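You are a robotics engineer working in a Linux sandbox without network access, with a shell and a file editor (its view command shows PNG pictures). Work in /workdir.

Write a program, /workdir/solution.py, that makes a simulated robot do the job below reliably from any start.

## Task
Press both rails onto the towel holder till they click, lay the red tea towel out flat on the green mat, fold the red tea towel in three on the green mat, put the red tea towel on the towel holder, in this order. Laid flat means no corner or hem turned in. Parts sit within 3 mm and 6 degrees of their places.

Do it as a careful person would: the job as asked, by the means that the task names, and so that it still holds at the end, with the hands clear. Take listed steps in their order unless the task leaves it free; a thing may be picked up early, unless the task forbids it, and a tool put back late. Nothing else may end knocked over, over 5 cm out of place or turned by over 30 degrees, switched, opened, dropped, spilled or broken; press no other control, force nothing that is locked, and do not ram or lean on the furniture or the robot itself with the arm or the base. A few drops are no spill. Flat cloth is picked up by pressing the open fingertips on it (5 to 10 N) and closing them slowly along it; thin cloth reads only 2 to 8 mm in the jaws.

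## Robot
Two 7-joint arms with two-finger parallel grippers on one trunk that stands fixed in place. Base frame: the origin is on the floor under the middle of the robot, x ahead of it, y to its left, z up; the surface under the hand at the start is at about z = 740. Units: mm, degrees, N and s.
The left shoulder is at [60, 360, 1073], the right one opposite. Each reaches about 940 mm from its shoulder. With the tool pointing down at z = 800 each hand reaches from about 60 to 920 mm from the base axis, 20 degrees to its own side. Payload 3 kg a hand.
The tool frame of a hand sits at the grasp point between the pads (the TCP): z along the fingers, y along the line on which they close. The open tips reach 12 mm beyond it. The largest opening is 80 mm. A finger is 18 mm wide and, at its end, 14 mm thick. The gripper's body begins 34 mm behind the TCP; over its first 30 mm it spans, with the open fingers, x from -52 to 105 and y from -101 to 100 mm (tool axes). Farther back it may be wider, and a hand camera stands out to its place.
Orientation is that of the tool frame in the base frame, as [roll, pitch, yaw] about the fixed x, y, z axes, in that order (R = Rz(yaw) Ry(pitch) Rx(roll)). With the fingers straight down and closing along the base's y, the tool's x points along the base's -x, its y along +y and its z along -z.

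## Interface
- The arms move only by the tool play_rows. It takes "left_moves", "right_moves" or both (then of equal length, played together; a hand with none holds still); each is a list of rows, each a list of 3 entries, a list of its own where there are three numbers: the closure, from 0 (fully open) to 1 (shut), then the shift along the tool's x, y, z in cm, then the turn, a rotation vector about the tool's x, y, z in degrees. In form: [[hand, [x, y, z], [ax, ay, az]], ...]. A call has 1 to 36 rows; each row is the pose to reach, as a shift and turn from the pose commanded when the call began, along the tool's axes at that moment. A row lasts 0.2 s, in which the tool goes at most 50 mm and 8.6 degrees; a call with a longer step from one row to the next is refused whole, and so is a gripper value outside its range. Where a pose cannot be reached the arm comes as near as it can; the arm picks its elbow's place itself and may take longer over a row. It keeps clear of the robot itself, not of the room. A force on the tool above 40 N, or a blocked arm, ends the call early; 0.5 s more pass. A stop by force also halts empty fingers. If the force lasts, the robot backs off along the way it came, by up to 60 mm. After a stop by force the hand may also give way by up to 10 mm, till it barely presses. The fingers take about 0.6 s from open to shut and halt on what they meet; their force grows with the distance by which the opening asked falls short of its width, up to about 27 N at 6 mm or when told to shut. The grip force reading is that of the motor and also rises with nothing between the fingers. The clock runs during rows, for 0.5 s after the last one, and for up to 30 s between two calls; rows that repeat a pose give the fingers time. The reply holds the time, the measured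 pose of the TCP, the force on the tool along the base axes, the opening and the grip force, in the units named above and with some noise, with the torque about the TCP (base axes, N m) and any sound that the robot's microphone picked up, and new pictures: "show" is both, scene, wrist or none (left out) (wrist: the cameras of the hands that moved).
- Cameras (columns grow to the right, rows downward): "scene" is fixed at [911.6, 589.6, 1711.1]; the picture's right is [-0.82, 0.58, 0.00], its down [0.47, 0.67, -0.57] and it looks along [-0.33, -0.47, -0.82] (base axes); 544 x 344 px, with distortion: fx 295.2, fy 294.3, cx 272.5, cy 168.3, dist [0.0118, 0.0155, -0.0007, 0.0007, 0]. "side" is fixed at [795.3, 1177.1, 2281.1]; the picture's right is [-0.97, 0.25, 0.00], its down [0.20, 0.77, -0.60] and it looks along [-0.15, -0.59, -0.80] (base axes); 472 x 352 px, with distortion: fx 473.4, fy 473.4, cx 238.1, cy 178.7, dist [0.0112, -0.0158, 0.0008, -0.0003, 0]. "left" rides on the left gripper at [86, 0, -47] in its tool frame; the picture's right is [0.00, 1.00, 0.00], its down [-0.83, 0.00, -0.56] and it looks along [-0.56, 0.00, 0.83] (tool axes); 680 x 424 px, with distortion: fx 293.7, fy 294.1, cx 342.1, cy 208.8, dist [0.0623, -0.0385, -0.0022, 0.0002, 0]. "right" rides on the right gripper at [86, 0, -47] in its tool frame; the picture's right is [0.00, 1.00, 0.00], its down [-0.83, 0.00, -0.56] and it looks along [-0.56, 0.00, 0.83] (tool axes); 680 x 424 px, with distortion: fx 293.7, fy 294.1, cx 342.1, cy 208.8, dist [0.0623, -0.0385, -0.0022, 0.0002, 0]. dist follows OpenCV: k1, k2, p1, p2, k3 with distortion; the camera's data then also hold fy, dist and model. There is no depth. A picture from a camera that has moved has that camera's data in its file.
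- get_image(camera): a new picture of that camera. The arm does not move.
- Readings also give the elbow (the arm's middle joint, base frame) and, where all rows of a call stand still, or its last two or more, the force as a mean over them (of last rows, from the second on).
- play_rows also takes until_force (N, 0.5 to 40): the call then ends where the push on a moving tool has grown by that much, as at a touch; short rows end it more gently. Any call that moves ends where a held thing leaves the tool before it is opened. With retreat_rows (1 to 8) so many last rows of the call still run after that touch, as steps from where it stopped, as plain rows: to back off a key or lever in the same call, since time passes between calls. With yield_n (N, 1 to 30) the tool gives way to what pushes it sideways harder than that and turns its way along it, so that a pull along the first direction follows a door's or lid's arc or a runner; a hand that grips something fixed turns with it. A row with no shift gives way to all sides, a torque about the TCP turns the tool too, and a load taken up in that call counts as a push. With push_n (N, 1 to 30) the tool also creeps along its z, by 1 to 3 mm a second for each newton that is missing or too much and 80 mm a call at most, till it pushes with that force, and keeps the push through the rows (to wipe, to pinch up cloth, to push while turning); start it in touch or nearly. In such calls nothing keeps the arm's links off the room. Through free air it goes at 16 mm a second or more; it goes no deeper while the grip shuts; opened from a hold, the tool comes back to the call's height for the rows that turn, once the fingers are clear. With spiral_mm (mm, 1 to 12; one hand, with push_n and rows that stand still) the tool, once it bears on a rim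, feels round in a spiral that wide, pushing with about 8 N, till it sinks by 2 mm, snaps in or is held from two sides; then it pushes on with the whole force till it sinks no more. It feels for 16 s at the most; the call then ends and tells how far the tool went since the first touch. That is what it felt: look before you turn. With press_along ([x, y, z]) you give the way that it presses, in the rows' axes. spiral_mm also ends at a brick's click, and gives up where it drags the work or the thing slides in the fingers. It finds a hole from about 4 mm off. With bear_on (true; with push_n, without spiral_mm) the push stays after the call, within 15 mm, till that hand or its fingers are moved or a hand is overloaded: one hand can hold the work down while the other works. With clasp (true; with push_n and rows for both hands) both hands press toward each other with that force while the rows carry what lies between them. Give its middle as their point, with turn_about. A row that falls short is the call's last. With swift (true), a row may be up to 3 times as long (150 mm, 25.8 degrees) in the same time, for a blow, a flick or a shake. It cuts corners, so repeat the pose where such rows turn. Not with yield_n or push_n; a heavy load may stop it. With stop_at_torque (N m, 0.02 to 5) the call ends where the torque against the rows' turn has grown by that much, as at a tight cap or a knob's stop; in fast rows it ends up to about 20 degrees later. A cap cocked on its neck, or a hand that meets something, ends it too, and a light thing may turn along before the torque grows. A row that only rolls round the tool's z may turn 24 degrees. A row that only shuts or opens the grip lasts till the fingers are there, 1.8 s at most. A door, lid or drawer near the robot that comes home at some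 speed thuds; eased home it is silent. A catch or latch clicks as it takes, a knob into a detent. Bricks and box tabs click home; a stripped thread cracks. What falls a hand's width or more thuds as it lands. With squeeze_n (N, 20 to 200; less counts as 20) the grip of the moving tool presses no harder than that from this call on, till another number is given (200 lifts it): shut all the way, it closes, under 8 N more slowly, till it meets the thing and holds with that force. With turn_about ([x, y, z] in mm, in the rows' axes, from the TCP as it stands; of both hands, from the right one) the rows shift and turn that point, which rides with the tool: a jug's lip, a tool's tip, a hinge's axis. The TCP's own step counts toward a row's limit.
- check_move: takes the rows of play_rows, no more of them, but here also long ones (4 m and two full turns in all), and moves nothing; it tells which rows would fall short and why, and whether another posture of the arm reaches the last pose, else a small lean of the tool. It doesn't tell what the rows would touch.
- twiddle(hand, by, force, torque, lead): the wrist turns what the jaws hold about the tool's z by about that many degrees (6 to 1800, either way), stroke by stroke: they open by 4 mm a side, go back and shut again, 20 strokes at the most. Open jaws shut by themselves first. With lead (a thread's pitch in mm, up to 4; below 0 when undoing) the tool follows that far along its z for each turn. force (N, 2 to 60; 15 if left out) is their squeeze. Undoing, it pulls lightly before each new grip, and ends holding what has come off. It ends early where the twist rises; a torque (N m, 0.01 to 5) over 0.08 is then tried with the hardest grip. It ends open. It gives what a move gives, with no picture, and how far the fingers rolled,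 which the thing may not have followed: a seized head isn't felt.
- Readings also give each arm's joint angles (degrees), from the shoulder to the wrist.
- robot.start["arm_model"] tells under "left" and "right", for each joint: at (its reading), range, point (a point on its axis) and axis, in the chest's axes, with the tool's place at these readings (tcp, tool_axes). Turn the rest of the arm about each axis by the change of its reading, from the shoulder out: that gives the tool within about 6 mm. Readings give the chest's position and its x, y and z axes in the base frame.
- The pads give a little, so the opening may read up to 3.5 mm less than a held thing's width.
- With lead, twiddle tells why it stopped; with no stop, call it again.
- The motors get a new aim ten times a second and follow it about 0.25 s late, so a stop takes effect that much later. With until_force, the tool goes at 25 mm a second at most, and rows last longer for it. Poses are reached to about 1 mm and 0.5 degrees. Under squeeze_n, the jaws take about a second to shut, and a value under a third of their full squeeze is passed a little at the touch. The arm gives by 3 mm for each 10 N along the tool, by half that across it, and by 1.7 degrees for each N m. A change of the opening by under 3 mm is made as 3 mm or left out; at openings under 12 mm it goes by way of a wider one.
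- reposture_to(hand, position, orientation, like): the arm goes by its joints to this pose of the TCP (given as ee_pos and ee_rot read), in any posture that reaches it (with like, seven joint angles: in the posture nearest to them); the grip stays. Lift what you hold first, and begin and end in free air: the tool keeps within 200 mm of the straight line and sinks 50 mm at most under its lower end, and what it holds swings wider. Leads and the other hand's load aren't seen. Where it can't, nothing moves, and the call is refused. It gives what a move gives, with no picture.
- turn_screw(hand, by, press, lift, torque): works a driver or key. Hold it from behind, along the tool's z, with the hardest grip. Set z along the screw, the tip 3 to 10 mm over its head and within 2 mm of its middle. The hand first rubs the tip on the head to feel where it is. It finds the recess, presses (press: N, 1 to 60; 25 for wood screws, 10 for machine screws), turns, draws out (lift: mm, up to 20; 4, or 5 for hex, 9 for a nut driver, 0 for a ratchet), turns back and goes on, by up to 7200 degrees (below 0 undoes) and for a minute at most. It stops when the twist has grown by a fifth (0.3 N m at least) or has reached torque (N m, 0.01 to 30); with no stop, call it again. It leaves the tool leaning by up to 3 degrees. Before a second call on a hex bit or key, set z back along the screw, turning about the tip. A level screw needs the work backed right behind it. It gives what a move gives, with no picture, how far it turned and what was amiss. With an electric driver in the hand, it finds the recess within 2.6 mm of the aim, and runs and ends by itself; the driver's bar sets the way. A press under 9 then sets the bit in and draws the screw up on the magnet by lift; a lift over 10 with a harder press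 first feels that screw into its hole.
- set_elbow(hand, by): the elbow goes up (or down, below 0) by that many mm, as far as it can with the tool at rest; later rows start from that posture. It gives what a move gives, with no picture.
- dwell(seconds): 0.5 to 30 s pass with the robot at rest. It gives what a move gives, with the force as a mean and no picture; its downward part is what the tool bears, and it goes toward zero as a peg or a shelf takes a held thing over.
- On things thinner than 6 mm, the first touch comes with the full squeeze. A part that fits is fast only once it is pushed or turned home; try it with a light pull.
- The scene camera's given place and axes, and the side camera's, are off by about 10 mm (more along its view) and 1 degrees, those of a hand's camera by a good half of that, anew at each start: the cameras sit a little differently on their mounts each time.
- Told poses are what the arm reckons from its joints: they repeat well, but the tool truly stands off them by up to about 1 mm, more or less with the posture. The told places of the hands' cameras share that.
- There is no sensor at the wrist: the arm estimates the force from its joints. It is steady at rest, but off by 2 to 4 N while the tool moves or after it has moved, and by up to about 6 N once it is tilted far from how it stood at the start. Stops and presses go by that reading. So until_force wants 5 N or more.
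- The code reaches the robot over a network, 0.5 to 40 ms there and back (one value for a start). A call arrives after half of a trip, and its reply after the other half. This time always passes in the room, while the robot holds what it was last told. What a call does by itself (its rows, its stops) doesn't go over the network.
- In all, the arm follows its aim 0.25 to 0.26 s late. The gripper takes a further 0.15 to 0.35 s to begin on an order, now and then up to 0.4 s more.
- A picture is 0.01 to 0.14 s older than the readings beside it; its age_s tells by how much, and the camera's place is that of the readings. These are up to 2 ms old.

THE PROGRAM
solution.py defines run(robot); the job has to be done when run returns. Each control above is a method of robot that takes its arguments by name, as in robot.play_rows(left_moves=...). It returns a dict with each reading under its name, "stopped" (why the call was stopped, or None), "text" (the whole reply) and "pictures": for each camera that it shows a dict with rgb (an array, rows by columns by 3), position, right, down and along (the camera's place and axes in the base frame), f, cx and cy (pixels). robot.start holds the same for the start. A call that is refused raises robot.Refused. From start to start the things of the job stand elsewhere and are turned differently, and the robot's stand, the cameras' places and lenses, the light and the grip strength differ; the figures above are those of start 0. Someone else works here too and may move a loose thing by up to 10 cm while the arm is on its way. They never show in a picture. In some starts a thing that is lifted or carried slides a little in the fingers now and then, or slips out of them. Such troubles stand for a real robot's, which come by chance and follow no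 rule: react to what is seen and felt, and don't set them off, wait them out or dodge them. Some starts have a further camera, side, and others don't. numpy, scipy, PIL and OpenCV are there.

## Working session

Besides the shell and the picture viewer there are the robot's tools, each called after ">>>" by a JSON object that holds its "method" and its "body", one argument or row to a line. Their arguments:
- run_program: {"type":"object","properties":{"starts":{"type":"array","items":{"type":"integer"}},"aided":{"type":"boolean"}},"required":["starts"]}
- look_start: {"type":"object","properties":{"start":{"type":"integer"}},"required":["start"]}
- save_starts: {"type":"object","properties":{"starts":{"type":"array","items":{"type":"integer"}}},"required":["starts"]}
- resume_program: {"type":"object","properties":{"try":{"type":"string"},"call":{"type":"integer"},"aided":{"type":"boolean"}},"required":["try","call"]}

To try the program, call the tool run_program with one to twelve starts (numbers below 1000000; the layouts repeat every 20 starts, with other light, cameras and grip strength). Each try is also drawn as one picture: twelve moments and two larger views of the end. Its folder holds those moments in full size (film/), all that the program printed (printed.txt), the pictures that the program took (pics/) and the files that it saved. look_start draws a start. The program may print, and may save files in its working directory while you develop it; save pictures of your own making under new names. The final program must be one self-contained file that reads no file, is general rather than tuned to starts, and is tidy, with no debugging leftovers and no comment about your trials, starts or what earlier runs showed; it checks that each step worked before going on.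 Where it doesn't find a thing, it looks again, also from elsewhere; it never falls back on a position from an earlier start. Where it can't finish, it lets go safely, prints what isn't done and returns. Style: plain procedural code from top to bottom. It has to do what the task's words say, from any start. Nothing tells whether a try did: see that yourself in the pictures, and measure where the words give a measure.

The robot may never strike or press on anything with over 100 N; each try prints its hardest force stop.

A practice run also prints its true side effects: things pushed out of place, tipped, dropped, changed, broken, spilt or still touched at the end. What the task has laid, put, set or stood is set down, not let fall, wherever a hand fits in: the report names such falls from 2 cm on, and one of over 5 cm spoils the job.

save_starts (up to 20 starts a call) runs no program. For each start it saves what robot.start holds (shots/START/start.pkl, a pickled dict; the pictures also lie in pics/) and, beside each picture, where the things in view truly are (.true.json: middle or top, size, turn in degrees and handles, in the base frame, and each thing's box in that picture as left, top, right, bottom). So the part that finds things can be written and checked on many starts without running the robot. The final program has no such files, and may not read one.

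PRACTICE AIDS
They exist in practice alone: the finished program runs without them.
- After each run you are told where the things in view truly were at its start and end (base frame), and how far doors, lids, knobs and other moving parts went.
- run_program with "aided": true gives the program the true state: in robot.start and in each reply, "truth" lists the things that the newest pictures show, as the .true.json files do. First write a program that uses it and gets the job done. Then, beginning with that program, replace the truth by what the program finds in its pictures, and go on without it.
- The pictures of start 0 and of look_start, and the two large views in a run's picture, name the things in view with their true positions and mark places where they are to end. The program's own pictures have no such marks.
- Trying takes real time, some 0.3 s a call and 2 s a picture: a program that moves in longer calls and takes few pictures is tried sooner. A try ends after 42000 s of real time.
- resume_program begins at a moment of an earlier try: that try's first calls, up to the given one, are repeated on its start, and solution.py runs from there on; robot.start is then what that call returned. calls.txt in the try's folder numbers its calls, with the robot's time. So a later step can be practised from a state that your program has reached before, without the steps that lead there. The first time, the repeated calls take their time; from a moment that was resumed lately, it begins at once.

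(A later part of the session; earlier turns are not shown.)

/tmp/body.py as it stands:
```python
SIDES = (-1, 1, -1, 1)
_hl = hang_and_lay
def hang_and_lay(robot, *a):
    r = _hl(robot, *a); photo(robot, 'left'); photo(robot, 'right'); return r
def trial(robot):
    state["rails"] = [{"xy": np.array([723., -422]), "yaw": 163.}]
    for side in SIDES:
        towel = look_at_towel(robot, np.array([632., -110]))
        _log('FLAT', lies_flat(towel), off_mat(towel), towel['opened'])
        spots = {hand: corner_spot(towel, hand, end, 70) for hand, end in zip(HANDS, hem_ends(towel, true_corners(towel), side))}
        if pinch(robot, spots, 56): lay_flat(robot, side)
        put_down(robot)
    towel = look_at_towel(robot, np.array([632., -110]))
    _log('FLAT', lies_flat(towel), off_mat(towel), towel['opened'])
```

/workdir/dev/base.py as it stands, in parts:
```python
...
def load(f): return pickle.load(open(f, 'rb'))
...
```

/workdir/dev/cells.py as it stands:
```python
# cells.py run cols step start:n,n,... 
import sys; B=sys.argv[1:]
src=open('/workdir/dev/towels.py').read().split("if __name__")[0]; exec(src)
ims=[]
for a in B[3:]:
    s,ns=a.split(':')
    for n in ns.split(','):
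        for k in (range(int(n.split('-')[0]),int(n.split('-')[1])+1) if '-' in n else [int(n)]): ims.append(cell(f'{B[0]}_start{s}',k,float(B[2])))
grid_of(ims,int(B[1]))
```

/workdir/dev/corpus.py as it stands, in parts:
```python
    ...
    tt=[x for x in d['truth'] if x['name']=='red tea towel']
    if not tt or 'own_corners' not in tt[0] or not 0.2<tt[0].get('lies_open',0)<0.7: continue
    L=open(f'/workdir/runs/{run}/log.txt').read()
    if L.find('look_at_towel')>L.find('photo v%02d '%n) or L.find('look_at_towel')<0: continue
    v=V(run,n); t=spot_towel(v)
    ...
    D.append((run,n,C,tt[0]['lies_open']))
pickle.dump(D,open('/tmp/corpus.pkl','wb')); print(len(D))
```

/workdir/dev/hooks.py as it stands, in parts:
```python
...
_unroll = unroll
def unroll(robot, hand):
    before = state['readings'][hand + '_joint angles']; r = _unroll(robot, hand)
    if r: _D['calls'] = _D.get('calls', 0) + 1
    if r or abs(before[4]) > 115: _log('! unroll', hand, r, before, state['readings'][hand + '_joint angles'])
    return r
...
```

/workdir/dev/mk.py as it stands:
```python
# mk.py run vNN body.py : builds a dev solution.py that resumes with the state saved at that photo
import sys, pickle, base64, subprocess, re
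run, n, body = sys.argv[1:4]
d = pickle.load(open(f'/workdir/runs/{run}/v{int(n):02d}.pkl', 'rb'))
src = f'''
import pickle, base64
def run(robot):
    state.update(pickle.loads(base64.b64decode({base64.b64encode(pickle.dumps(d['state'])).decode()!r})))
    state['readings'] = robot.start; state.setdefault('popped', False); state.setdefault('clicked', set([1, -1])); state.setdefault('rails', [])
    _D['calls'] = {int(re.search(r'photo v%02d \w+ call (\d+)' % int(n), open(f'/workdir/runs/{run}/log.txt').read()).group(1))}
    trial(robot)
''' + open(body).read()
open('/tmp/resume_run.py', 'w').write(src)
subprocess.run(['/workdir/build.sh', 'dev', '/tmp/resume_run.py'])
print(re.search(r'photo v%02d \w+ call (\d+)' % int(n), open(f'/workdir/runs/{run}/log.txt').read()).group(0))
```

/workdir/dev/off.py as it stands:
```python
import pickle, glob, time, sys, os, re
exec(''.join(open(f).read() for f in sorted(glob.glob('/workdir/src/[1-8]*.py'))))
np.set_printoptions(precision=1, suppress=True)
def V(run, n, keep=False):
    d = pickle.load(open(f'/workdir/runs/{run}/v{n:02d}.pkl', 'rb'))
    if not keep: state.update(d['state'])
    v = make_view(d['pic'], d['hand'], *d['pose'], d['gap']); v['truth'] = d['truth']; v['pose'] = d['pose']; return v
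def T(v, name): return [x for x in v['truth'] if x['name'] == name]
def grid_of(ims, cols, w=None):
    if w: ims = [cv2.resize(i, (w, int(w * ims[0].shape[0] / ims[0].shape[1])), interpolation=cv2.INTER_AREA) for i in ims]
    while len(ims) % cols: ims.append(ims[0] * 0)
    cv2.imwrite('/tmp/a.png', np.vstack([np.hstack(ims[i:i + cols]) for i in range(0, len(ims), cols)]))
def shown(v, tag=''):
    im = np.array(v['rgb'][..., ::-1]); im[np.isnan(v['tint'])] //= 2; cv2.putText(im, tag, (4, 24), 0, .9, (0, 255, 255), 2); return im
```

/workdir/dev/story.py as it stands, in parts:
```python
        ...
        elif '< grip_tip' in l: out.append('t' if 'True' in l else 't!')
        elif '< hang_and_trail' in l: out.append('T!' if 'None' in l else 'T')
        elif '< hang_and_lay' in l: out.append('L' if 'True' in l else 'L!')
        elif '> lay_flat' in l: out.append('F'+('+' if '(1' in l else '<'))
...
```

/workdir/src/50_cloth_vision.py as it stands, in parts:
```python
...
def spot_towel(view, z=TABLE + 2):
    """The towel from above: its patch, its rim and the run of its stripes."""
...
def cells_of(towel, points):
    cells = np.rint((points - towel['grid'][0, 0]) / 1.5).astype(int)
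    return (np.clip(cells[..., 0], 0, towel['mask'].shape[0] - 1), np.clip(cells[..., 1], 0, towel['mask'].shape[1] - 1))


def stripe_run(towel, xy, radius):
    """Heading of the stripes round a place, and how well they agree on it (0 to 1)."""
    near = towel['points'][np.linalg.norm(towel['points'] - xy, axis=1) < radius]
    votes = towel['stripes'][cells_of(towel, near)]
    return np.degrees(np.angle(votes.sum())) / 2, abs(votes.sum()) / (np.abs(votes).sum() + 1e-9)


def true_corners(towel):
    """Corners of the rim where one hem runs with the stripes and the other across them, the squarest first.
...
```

```bash
cd /workdir; sed -i 's/^def unroll(robot, hand):/def unroll(robot, hand, *a):/; s/r = _unroll(robot, hand)$/r = _unroll(robot, hand, *a)/' dev/hooks.py; python3 dev/mk.py 016_start14 04 dev/body_lay.py; cat dev/fake.py | head -50
```

```text
1556 solution.py
photo v04 left call 115
exec(open('/workdir/dev/off.py').read())
REC=[]
def setpose(h,p,a,w):
    state['readings'][h+'_ee_pos']=list(p); state['readings'][h+'_ee_rot']=Rotation.from_matrix(a).as_euler('xyz',degrees=True); state['readings'][h+'_width']=max(w,3); state['opening'][h]=w
def play(robot, rows, **o):
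    n=len(next(iter(rows.values()))); g=[]; sp=[]; j7=[]
    for k in range(n):
        for h in rows: setpose(h,*rows[h][k])
        g.append(arm_gap(*[arm_shape(h,*pose(h))[1] for h in HANDS])); sp.append(min(spare_reach(h,*pose(h)) for h in rows))
    REC.append((n,round(min(g)),round(min(sp)))); return True
def raise_elbow(*a): pass
def fake_start(xy):
    state['readings']={}; REC.clear(); setpose('left',*viewpoint('left',xy,0,470)); setpose('right',*parked('right'))
def shifted(t,d):
    t=dict(t)
    for k in ('grid','rim','points','xy'): t[k]=t[k]+d
    return t
def unroll(*a): return False
```

>>> {"method": "resume_program", "body": {
  "try": "016_start14",
  "call": 115,
  "aided": true
}}

```text
start 14: the program ran to its end; ended at 453 s after 92 calls; force stops 0; side effects: none; picture: runs/049_start14/film.png
truly, at the start (base frame, mm): towel holder middle [693.0, -396.0, 754.0], turned -107.0 degrees; side rail middle [682.0, -431.0, 778.0], turned -107.0 degrees; side rail middle [703.0, -362.0, 778.0], turned -107.0 degrees; red tea towel middle [539.0, 270.0, 762.0], its own corners [[579.0, 259.0, 742.0], [608.0, 164.0, 769.0], [431.0, 311.0, 743.0], [599.0, 388.0, 751.0]], 24% lying open; green mat top [620.0, -105.0, 740.0], turned -90.0 degrees; towel holder top [693.0, -396.0, 754.0], turned -107.0 degrees
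truly, at the end (base frame, mm): towel holder middle [694.0, -518.0, 754.0], turned -107.0 degrees; side rail middle [665.0, -614.0, 778.0], turned -107.0 degrees; side rail middle [723.0, -422.0, 778.0], turned -107.0 degrees; red tea towel middle [587.0, -106.0, 743.0], its own corners [[702.0, 121.0, 741.0], [472.0, 102.0, 741.0], [522.0, -330.0, 741.0], [721.0, -320.0, 746.0]], 85% lying open; green mat top [620.0, -105.0, 740.0], turned -90.0 degrees; towel holder top [694.0, -518.0, 754.0], turned -107.0 degrees
```

```bash
cd /workdir; grep -E "photo|FLAT|push_n|stopped|unroll|elbow" runs/049_start14/log.txt | cut -c1-200; python3 dev/cells.py 049 4 1.8 14:1,6,11,16,21,26,31
```

```text
 255.6    7   photo v01 left call 117 0.98 [[763, 105, 741], [493, 92, 741], [510, -350, 741], [783, -335, 744]]
 269.8  143   ! call 120 {'push_n': 8} l [717.6, 85.4, 753.9] F[-0.5, 0.2, 7.6] w3.8 r [736.2, -326.9, 756.5] F[-0.6, -0.8, 8.9] w2.5 miss 3  []
 276.1  237       ! call 123 {'until_force': 5} l [445.6, 105.8, 1020.8] F[0.4, -2.3, -0.8] w2.5 r [445.6, -316.6, 1020.8] F[-1.2, 1.4, 0.2] w2.5 miss 6 stopped in row 4 (right hand): the force on the
 280.3  305   photo v02 left call 125 0.78 [[715, 122, 747], [525, 119, 741], [520, -323, 741], [734, -323, 743]]
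 280.3  307   photo v03 right call 126 0.78 [[715, 122, 747], [525, 119, 741], [520, -323, 741], [734, -322, 743]]
 283.4  353   ! call 127 {'push_n': 6} l [741.3, 104.9, 754.9] F[-2.3, -0.5, 5.7] w55.5 r [739.8, -315.8, 756.3] F[0.3, -1.4, 6.7] w55.5 miss 3  []
 283.4  354   photo v04 left call 128 0.89 [[784, 122, 742], [593, 146, 741], [517, -291, 741], [791, -326, 743]]
 283.4  356   photo v05 right call 129 0.89 [[784, 122, 742], [593, 146, 741], [517, -291, 741], [791, -326, 743]]
 288.9  393   photo v06 left call 132 0.89 [[789, 122, 743], [593, 146, 741], [519, -291, 741], [792, -322, 743]]
 288.9  393 FLAT 41 False 1.3928973364646708 0.8201071428571428 4
 303.5  524   ! call 135 {'push_n': 8} l [636.0, 124.0, 753.9] F[0.8, -0.4, 8.0] w3.5 r [562.2, -281.0, 756.2] F[1.1, -0.7, 7.9] w2.8 miss 3  []
 309.2  580       ! call 138 {'until_force': 5} l [794.0, 108.0, 1020.3] F[0.2, -2.7, -1.7] w3.0 r [794.8, -319.7, 1019.8] F[1.0, 1.9, 0.9] w2.8 miss 4 stopped in row 3 (left hand): the force on the t
 313.4  625   photo v07 left call 140 0.77 [[709, 128, 741], [525, 100, 741], [524, -333, 741], [735, -309, 745]]
 313.4  627   photo v08 right call 141 0.77 [[709, 128, 741], [525, 100, 741], [524, -333, 741], [735, -309, 745]]
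 316.4  660   ! call 142 {'push_n': 6} l [502.1, 106.5, 755.3] F[2.0, 0.6, 5.8] w55.8 r [501.3, -317.2, 757.0] F[2.9, -1.1, 4.5] w55.5 miss 3  []
 316.4  661   photo v09 left call 143 0.8 [[647, 135, 741], [461, 101, 741], [458, -334, 741], [681, -308, 744]]
 316.4  663   photo v10 right call 144 0.8 [[647, 135, 741], [461, 101, 741], [458, -334, 741], [681, -308, 744]]
 322.1  687   photo v11 left call 147 0.8 [[645, 135, 741], [458, 100, 741], [455, -327, 742], [681, -307, 744]]
 322.1  687 FLAT 41 False 5.352777983353633 0.7576607142857142 2
 335.5  767   ! call 150 {'push_n': 8} l [608.4, 114.6, 754.9] F[-1.8, -0.2, 7.9] w8.0 r [638.6, -296.2, 756.2] F[-1.6, -0.2, 8.5] w3.8 miss 3  []
 341.6  828       ! call 153 {'until_force': 5} l [445.6, 105.5, 1020.3] F[-1.3, -2.4, -2.0] w2.5 r [445.3, -317.3, 1020.3] F[0.3, 1.0, 2.1] w2.5 miss 6 stopped in row 4 (left hand): the force on the 
 345.8  880   photo v12 left call 155 0.8 [[719, 122, 753], [523, 110, 741], [513, -325, 741], [735, -325, 743]]
 345.8  881   photo v13 right call 156 0.8 [[719, 122, 753], [523, 110, 741], [513, -325, 741], [735, -325, 743]]
 348.8  912   ! call 157 {'push_n': 6} l [741.3, 105.1, 754.0] F[-1.1, 0.6, 3.0] w55.8 r [741.1, -317.0, 756.4] F[-2.1, -0.5, 7.1] w55.8 miss 9  []
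 348.8  914   photo v14 left call 158 0.95 [[771, 111, 741], [523, 110, 741], [510, -331, 741], [789, -327, 743]]
 348.8  915   photo v15 right call 159 0.95 [[771, 111, 741], [523, 110, 741], [510, -331, 741], [789, -327, 743]]
 354.5  941   photo v16 left call 162 0.95 [[771, 111, 741], [523, 110, 741], [510, -330, 741], [787, -325, 744]]
 354.5  941 FLAT 41 False -7.725373173290507 0.8972857142857142 4
 367.9 1072   ! call 165 {'push_n': 8} l [563.4, 101.3, 754.0] F[-0.6, 0.6, 7.7] w3.0 r [553.5, -317.3, 756.4] F[2.0, -2.3, 7.2] w2.5 miss 3  []
 377.4 1221   photo v17 left call 170 0.75 [[712, 128, 741], [535, 106, 740], [525, -333, 741], [730, -313, 744]]
 377.4 1223   photo v18 right call 171 0.75 [[712, 128, 741], [535, 106, 740], [525, -333, 741], [730, -313, 744]]
 380.4 1258   ! call 172 {'push_n': 6} l [500.3, 110.3, 755.4] F[0.9, -0.8, 6.9] w55.5 r [502.1, -323.3, 756.2] F[4.0, -0.8, 5.6] w56.0 miss 5  []
 380.4 1259   photo v19 left call 173 0.86 [[650, 151, 741], [476, 103, 740], [463, -335, 740], [735, -284, 745]]
 380.4 1260   photo v20 right call 174 0.86 [[650, 151, 741], [476, 103, 740], [463, -335, 740], [735, -284, 745]]
 386.2 1287   photo v21 left call 177 0.87 [[648, 151, 741], [476, 106, 741], [462, -329, 741], [735, -284, 745]]
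 386.2 1287 FLAT 41 False -3.0689215576383333 0.8143214285714285 3
 401.3 1380   ! call 180 {'push_n': 8} l [607.4, 114.5, 753.9] F[-0.2, 1.4, 7.9] w2.8 r [685.3, -280.8, 756.1] F[-1.2, -0.9, 9.4] w2.8 miss 3  []
 406.8 1438       ! call 183 {'until_force': 5} l [445.8, 102.8, 1020.4] F[0.2, -2.1, -0.3] w2.8 r [444.8, -314.4, 1020.0] F[1.6, 0.6, 1.2] w2.8 miss 9 stopped in row 4 (left hand): the force on the t
 411.0 1485   photo v22 left call 185 0.78 [[732, 117, 741], [528, 117, 741], [514, -317, 741], [734, -321, 744]]
 411.0 1486   photo v23 right call 186 0.78 [[732, 117, 741], [528, 117, 741], [514, -317, 741], [734, -321, 744]]
 414.0 1519   ! call 187 {'push_n': 5} l [747.7, 102.0, 755.0] F[-0.9, 0.6, 3.1] w56.2 r [747.8, -312.8, 756.2] F[-1.1, -1.7, 7.1] w55.5 miss 3  []
 414.0 1521   photo v24 left call 188 0.91 [[808, 118, 741], [598, 140, 741], [529, -296, 741], [803, -326, 747]]
 414.0 1522   photo v25 right call 189 0.91 [[808, 118, 741], [598, 140, 741], [529, -296, 741], [803, -326, 747]]
 421.1 1555   photo v26 left call 192 0.91 [[804, 118, 741], [598, 140, 741], [529, -296, 741], [802, -324, 744]]
 421.1 1556 FLAT 47 False 18.530286624375833 0.844375 3
 435.1 1674   ! call 195 {'push_n': 8} l [645.3, 122.4, 754.3] F[1.2, -0.2, 8.1] w2.5 r [579.0, -291.2, 756.3] F[2.0, -0.5, 8.8] w3.8 miss 3  []
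 444.6 1807   photo v27 left call 200 0.72 [[714, 119, 741], [540, 104, 741], [553, -323, 741], [718, -317, 746]]
 444.6 1809   photo v28 right call 201 0.72 [[714, 119, 741], [540, 104, 741], [553, -323, 741], [718, -317, 746]]
 447.6 1839   ! call 202 {'push_n': 5} l [492.3, 111.5, 754.0] F[1.1, 0.4, 3.2] w55.5 r [492.6, -322.7, 756.9] F[4.3, -1.3, 5.0] w55.5 miss 6  []
 447.6 1841   photo v29 left call 203 0.84 [[702, 121, 741], [474, 100, 740], [527, -326, 740], [721, -320, 746]]
 447.6 1842   photo v30 right call 204 0.84 [[702, 121, 741], [474, 100, 740], [527, -326, 740], [721, -320, 746]]
 453.2 1871   photo v31 left call 207 0.85 [[702, 121, 741], [472, 102, 741], [522, -330, 741], [721, -320, 746]]
 453.2 1871 FLAT 47 False -8.199671155267879 0.797625 4
```

View /tmp/a.png

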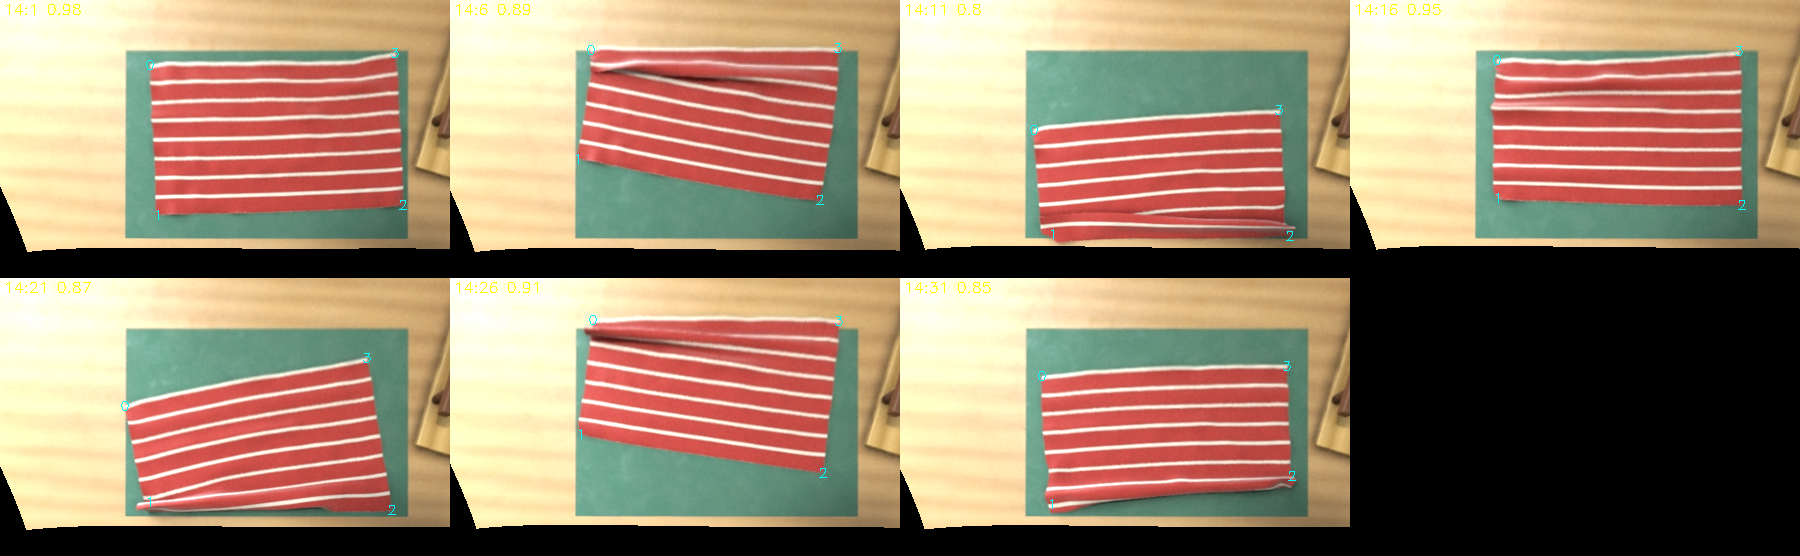

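```bash
cd /workdir; cat > dev/close.py <<'E'
# close.py run first-look-after-lay ... : landed (l, r) and opened (l, r) close-ups
exec(open('/workdir/dev/off.py').read())
ims=[]
for n in map(int,sys.argv[2:]):
    vs=[V(sys.argv[1],n-k) for k in (4,2,3,1)]
    row=np.hstack([cv2.resize(np.array(v['rgb'][...,::-1])[230:424,190:490],None,fx=1.5,fy=1.5) for v in vs])
    cv2.putText(row,str(n),(4,20),0,.7,(0,255,255),2); ims.append(row)
grid_of(ims,1)
E
python3 dev/close.py 049_start14 6 11 16 21 31
```

```text
(no output)
```

View /tmp/a.png

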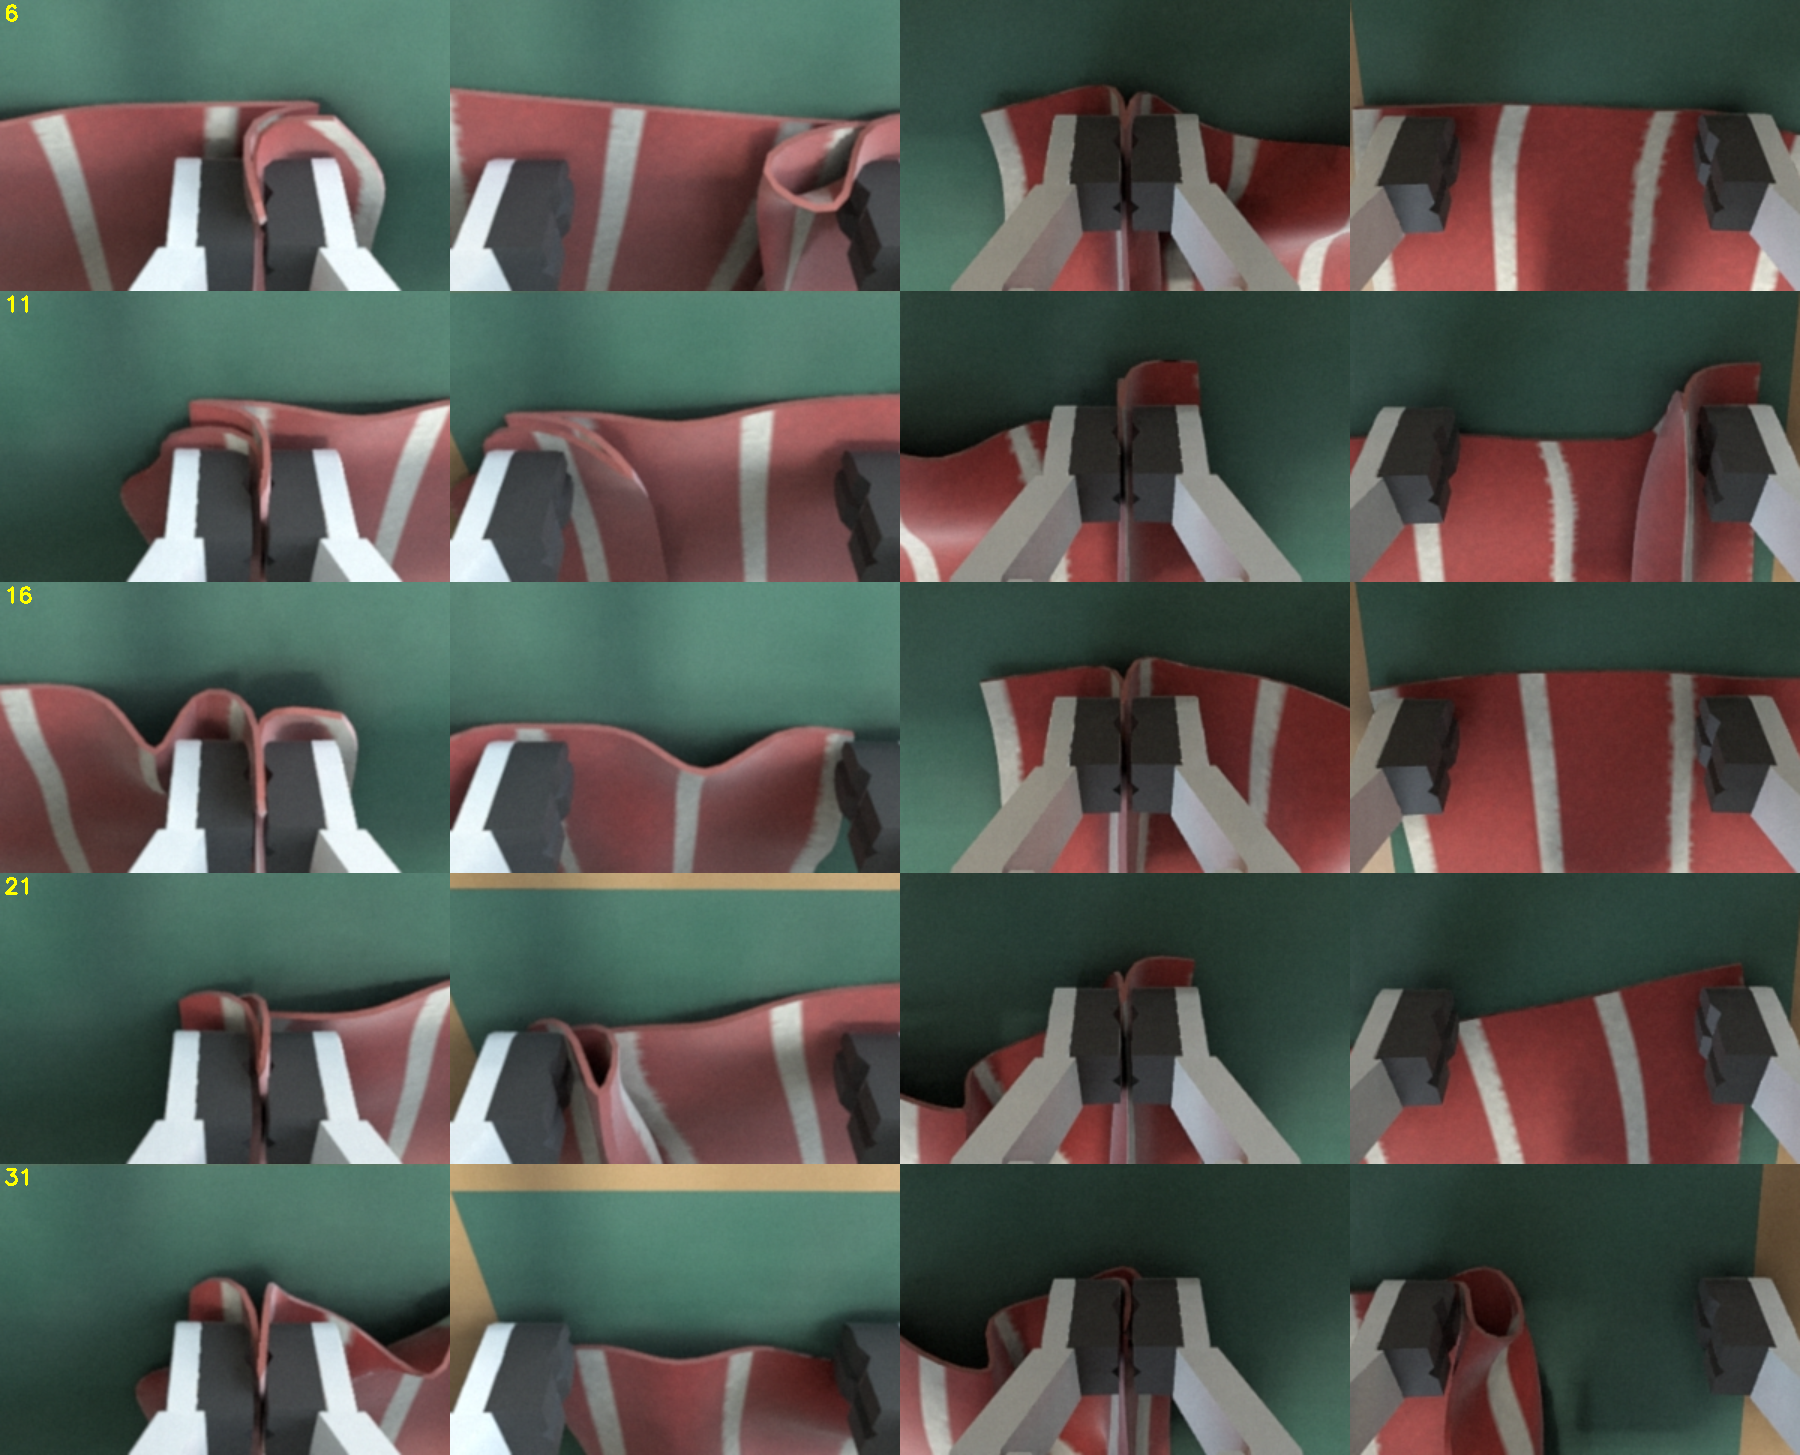

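```bash
cd /workdir; cat > /tmp/c2.py <<'E'
exec(open('/workdir/dev/off.py').read())
D=pickle.load(open('/tmp/corpus.pkl','rb'))
R=[]
for run,n,C,op in D:
    L=open(f'/workdir/runs/{run}/log.txt').read()
    i=L.find('photo v%02d '%n); pre=L[:i]
    a,b,c=pre.rfind('< hang_and_trail'),pre.rfind('< hang_and_lay'),pre.rfind('< lay_flat')
    kind='T' if a>max(b,c) else 'F' if c>max(a,b) else 'L' if b>0 else '0'
    v=V(run,n); t=spot_towel(v)
    for co in true_corners(t):
        d=np.linalg.norm(C[:,:2]-co['xy'],axis=1); k=d.argmin(); mate=3-k
        off=t['rim']-co['xy']; along,aside=off@co['long'],off@co['inward']
        j=np.argmax(along-0.5*np.abs(aside)); tip=t['rim'][j]
        dt=np.linalg.norm(C[:,:2]-tip,axis=1)
        # straightness of both hems
        def straight(u,w,L):
            s=np.arange(8,L,4)[:,None]
            ins=t['mask'][cells_of(t,co['xy']+s*u+5*w)]>0; out=t['mask'][cells_of(t,co['xy']+s*u-6*w)]==0
            ok=ins&out; bad=np.flatnonzero(~ok); return 8+4*(bad[0] if len(bad) else len(ok))
        st,ag=stripe_run(t,co['xy']+35*(co['long']+co['inward']),45)
        other=min(dt[m] for m in range(4) if m not in (k,mate)); own=np.sort(d)[1]
        R.append(dict(run=run,n=n,kind=kind,hand=v['hand'],real=d[k]<22,misfit=co['misfit'],span=np.linalg.norm(tip-co['xy']),aside=aside[j],dmate=dt[mate],other=other,own=own,sl=straight(co['long'],co['inward'],300),ss=straight(co['inward'],co['long'],200),ag=ag,op=t['opened']))
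pickle.dump(R,open('/tmp/R.pkl','wb'))
E
time python3 /tmp/c2.py; cat > /tmp/c3.py <<'E'
import pickle,numpy as np
R=pickle.load(open('/tmp/R.pkl','rb')); g=lambda k:np.array([r[k] for r in R])
real=g('real')
for k in ('misfit','sl','ss','ag'): print(k,'real',np.percentile(g(k)[real],[10,25,50,75,90]).round(2),'false',np.percentile(g(k)[~real],[10,25,50,75,90]).round(2))
for name,m in (('all',g('misfit')<99),('mis12',g('misfit')<12),('mis18,ag.8',(g('misfit')<18)&(g('ag')>.8)),('ag.85',g('ag')>.85),('ss50',g('ss')>50),('ss50 sl50',(g('ss')>50)&(g('sl')>50)),('ss50 mis18',(g('ss')>50)&(g('misfit')<18)),('ss60 ag.75',(g('ss')>60)&(g('ag')>.75))):
    print(name,m.sum(),'real',(m&real).sum(),'prec %.2f'%real[m].mean())
    for kind in 'LFT':
        q=m&(g('kind')==kind)&(g('span')>350)&(g('span')<490); good=q&real&(g('dmate')<75)
        print('     ',kind,q.sum(),'good',good.sum(),'clean',(good&(g('other')>45)&(g('own')>45)).sum(), 'states',len({(r['run'],r['n']) for r,x in zip(R,q) if x}))
E
python3 /tmp/c3.py
```

```text
misfit real [ 2.23  3.74  6.97 13.77 21.97] false [ 6.23 11.61 16.86 21.87 26.2 ]
sl real [ 50.4  64.   96.  136.  188. ] false [ 48.   56.   76.  108.  153.6]
ss real [ 16.  32.  60. 100. 140.] false [12. 20. 32. 56. 80.]
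ag real [0.65 0.83 0.95 0.98 0.99] false [0.62 0.76 0.9  0.96 0.98]
all 584 real 377 prec 0.65
      L 126 good 82 clean 78 states 72
      F 45 good 29 clean 25 states 22
      T 178 good 47 clean 33 states 120
mis12 318 real 262 prec 0.82
      L 84 good 67 clean 65 states 63
      F 25 good 21 clean 19 states 18
      T 86 good 28 clean 18 states 76
mis18,ag.8 351 real 264 prec 0.75
      L 88 good 62 clean 58 states 63
      F 32 good 23 clean 21 states 20
      T 104 good 30 clean 19 states 83
ag.85 402 real 277 prec 0.69
      L 97 good 67 clean 63 states 64
      F 44 good 28 clean 24 states 22
      T 126 good 33 clean 21 states 90
ss50 274 real 213 prec 0.78
      L 68 good 57 clean 55 states 52
      F 20 good 16 clean 13 states 16
      T 84 good 22 clean 16 states 72
ss50 sl50 257 real 202 prec 0.79
      L 65 good 54 clean 53 states 51
      F 19 good 15 clean 13 states 15
      T 82 good 21 clean 15 states 72
ss50 mis18 247 real 203 prec 0.82
      L 66 good 56 clean 54 states 51
      F 18 good 15 clean 13 states 14
      T 73 good 22 clean 16 states 63
ss60 ag.75 192 real 157 prec 0.82
      L 51 good 45 clean 43 states 44
      F 15 good 12 clean 11 states 13
      T 56 good 15 clean 10 states 50
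real	0m28.366s
user	0m50.903s
sys	0m5.175s
```

```bash
cd /workdir; cat > /tmp/c4.py <<'E'
import pickle,numpy as np
R=pickle.load(open('/tmp/R.pkl','rb')); g=lambda k:np.array([r[k] for r in R])
real=g('real'); base=(g('kind')!='T')&(g('misfit')<16); good=real&(g('dmate')<75)&(g('other')>45)&(g('own')>45)
for k,edges in (('span',[280,320,350,380,410,440,470,500,600]),('misfit',[0,4,8,12,16]),('ss',[0,30,50,80,300]),('op',[0,.3,.35,.4,.5,.8])):
    m0=base&((g('span')>350)&(g('span')<480) if k!='span' else True)
    print(k,[(a,int((m0&(g(k)>=a)&(g(k)<b)).sum()),int((m0&good&(g(k)>=a)&(g(k)<b)).sum())) for a,b in zip(edges,edges[1:])])
E
python3 /tmp/c4.py; cat > /tmp/v.py <<'E'
exec(open('/workdir/dev/off.py').read())
ims=[]
for s,ns in ((42,(45,47)),(49,(67,69)),(58,(41,43))):
    for n in ns:
        v=V('045_start%d'%s,n); im=np.array(v['rgb'][...,::-1]); cv2.putText(im,'%d:%d'%(s,n),(4,24),0,.8,(0,255,255),2); ims.append(im); print(s,n,np.array(T(v,'red tea towel')[0]['own_corners']).astype(int).tolist(),[ (x['name'],x.get('middle')) for x in v['truth'] if 'holder' in x['name']][:1])
grid_of([ims[i] for i in (0,2,4,1,3,5)],3)
E
python3 /tmp/v.py
```

```text
span [(280, 6, 5), (320, 15, 11), (350, 23, 18), (380, 45, 32), (410, 45, 37), (440, 13, 4), (470, 4, 0), (500, 1, 0)]
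misfit [(0, 46, 40), (4, 40, 28), (8, 22, 16), (12, 21, 7)]
ss [(0, 16, 9), (30, 31, 15), (50, 25, 19), (80, 57, 48)]
op [(0, 9, 5), (0.3, 9, 3), (0.35, 12, 8), (0.4, 45, 35), (0.5, 54, 40)]
42 45 [[463, -105, 748], [473, 169, 743], [611, 166, 742], [619, -101, 741]] [('towel holder', None)]
42 47 [[463, -477, 769], [479, -212, 760], [608, -239, 755], [600, -440, 755]] [('towel holder', None)]
49 67 [[608, -162, 741], [634, 105, 741], [484, 119, 757], [467, -149, 743]] [('towel holder', None)]
49 69 [[583, -277, 755], [391, -387, 755], [460, -499, 788], [667, -374, 757]] [('towel holder', None)]
58 41 [[420, -107, 745], [437, 168, 743], [583, 153, 747], [565, -114, 741]] [('towel holder', None)]
58 43 [[318, -436, 787], [445, -213, 758], [549, -293, 755], [441, -462, 755]] [('towel holder', None)]
```

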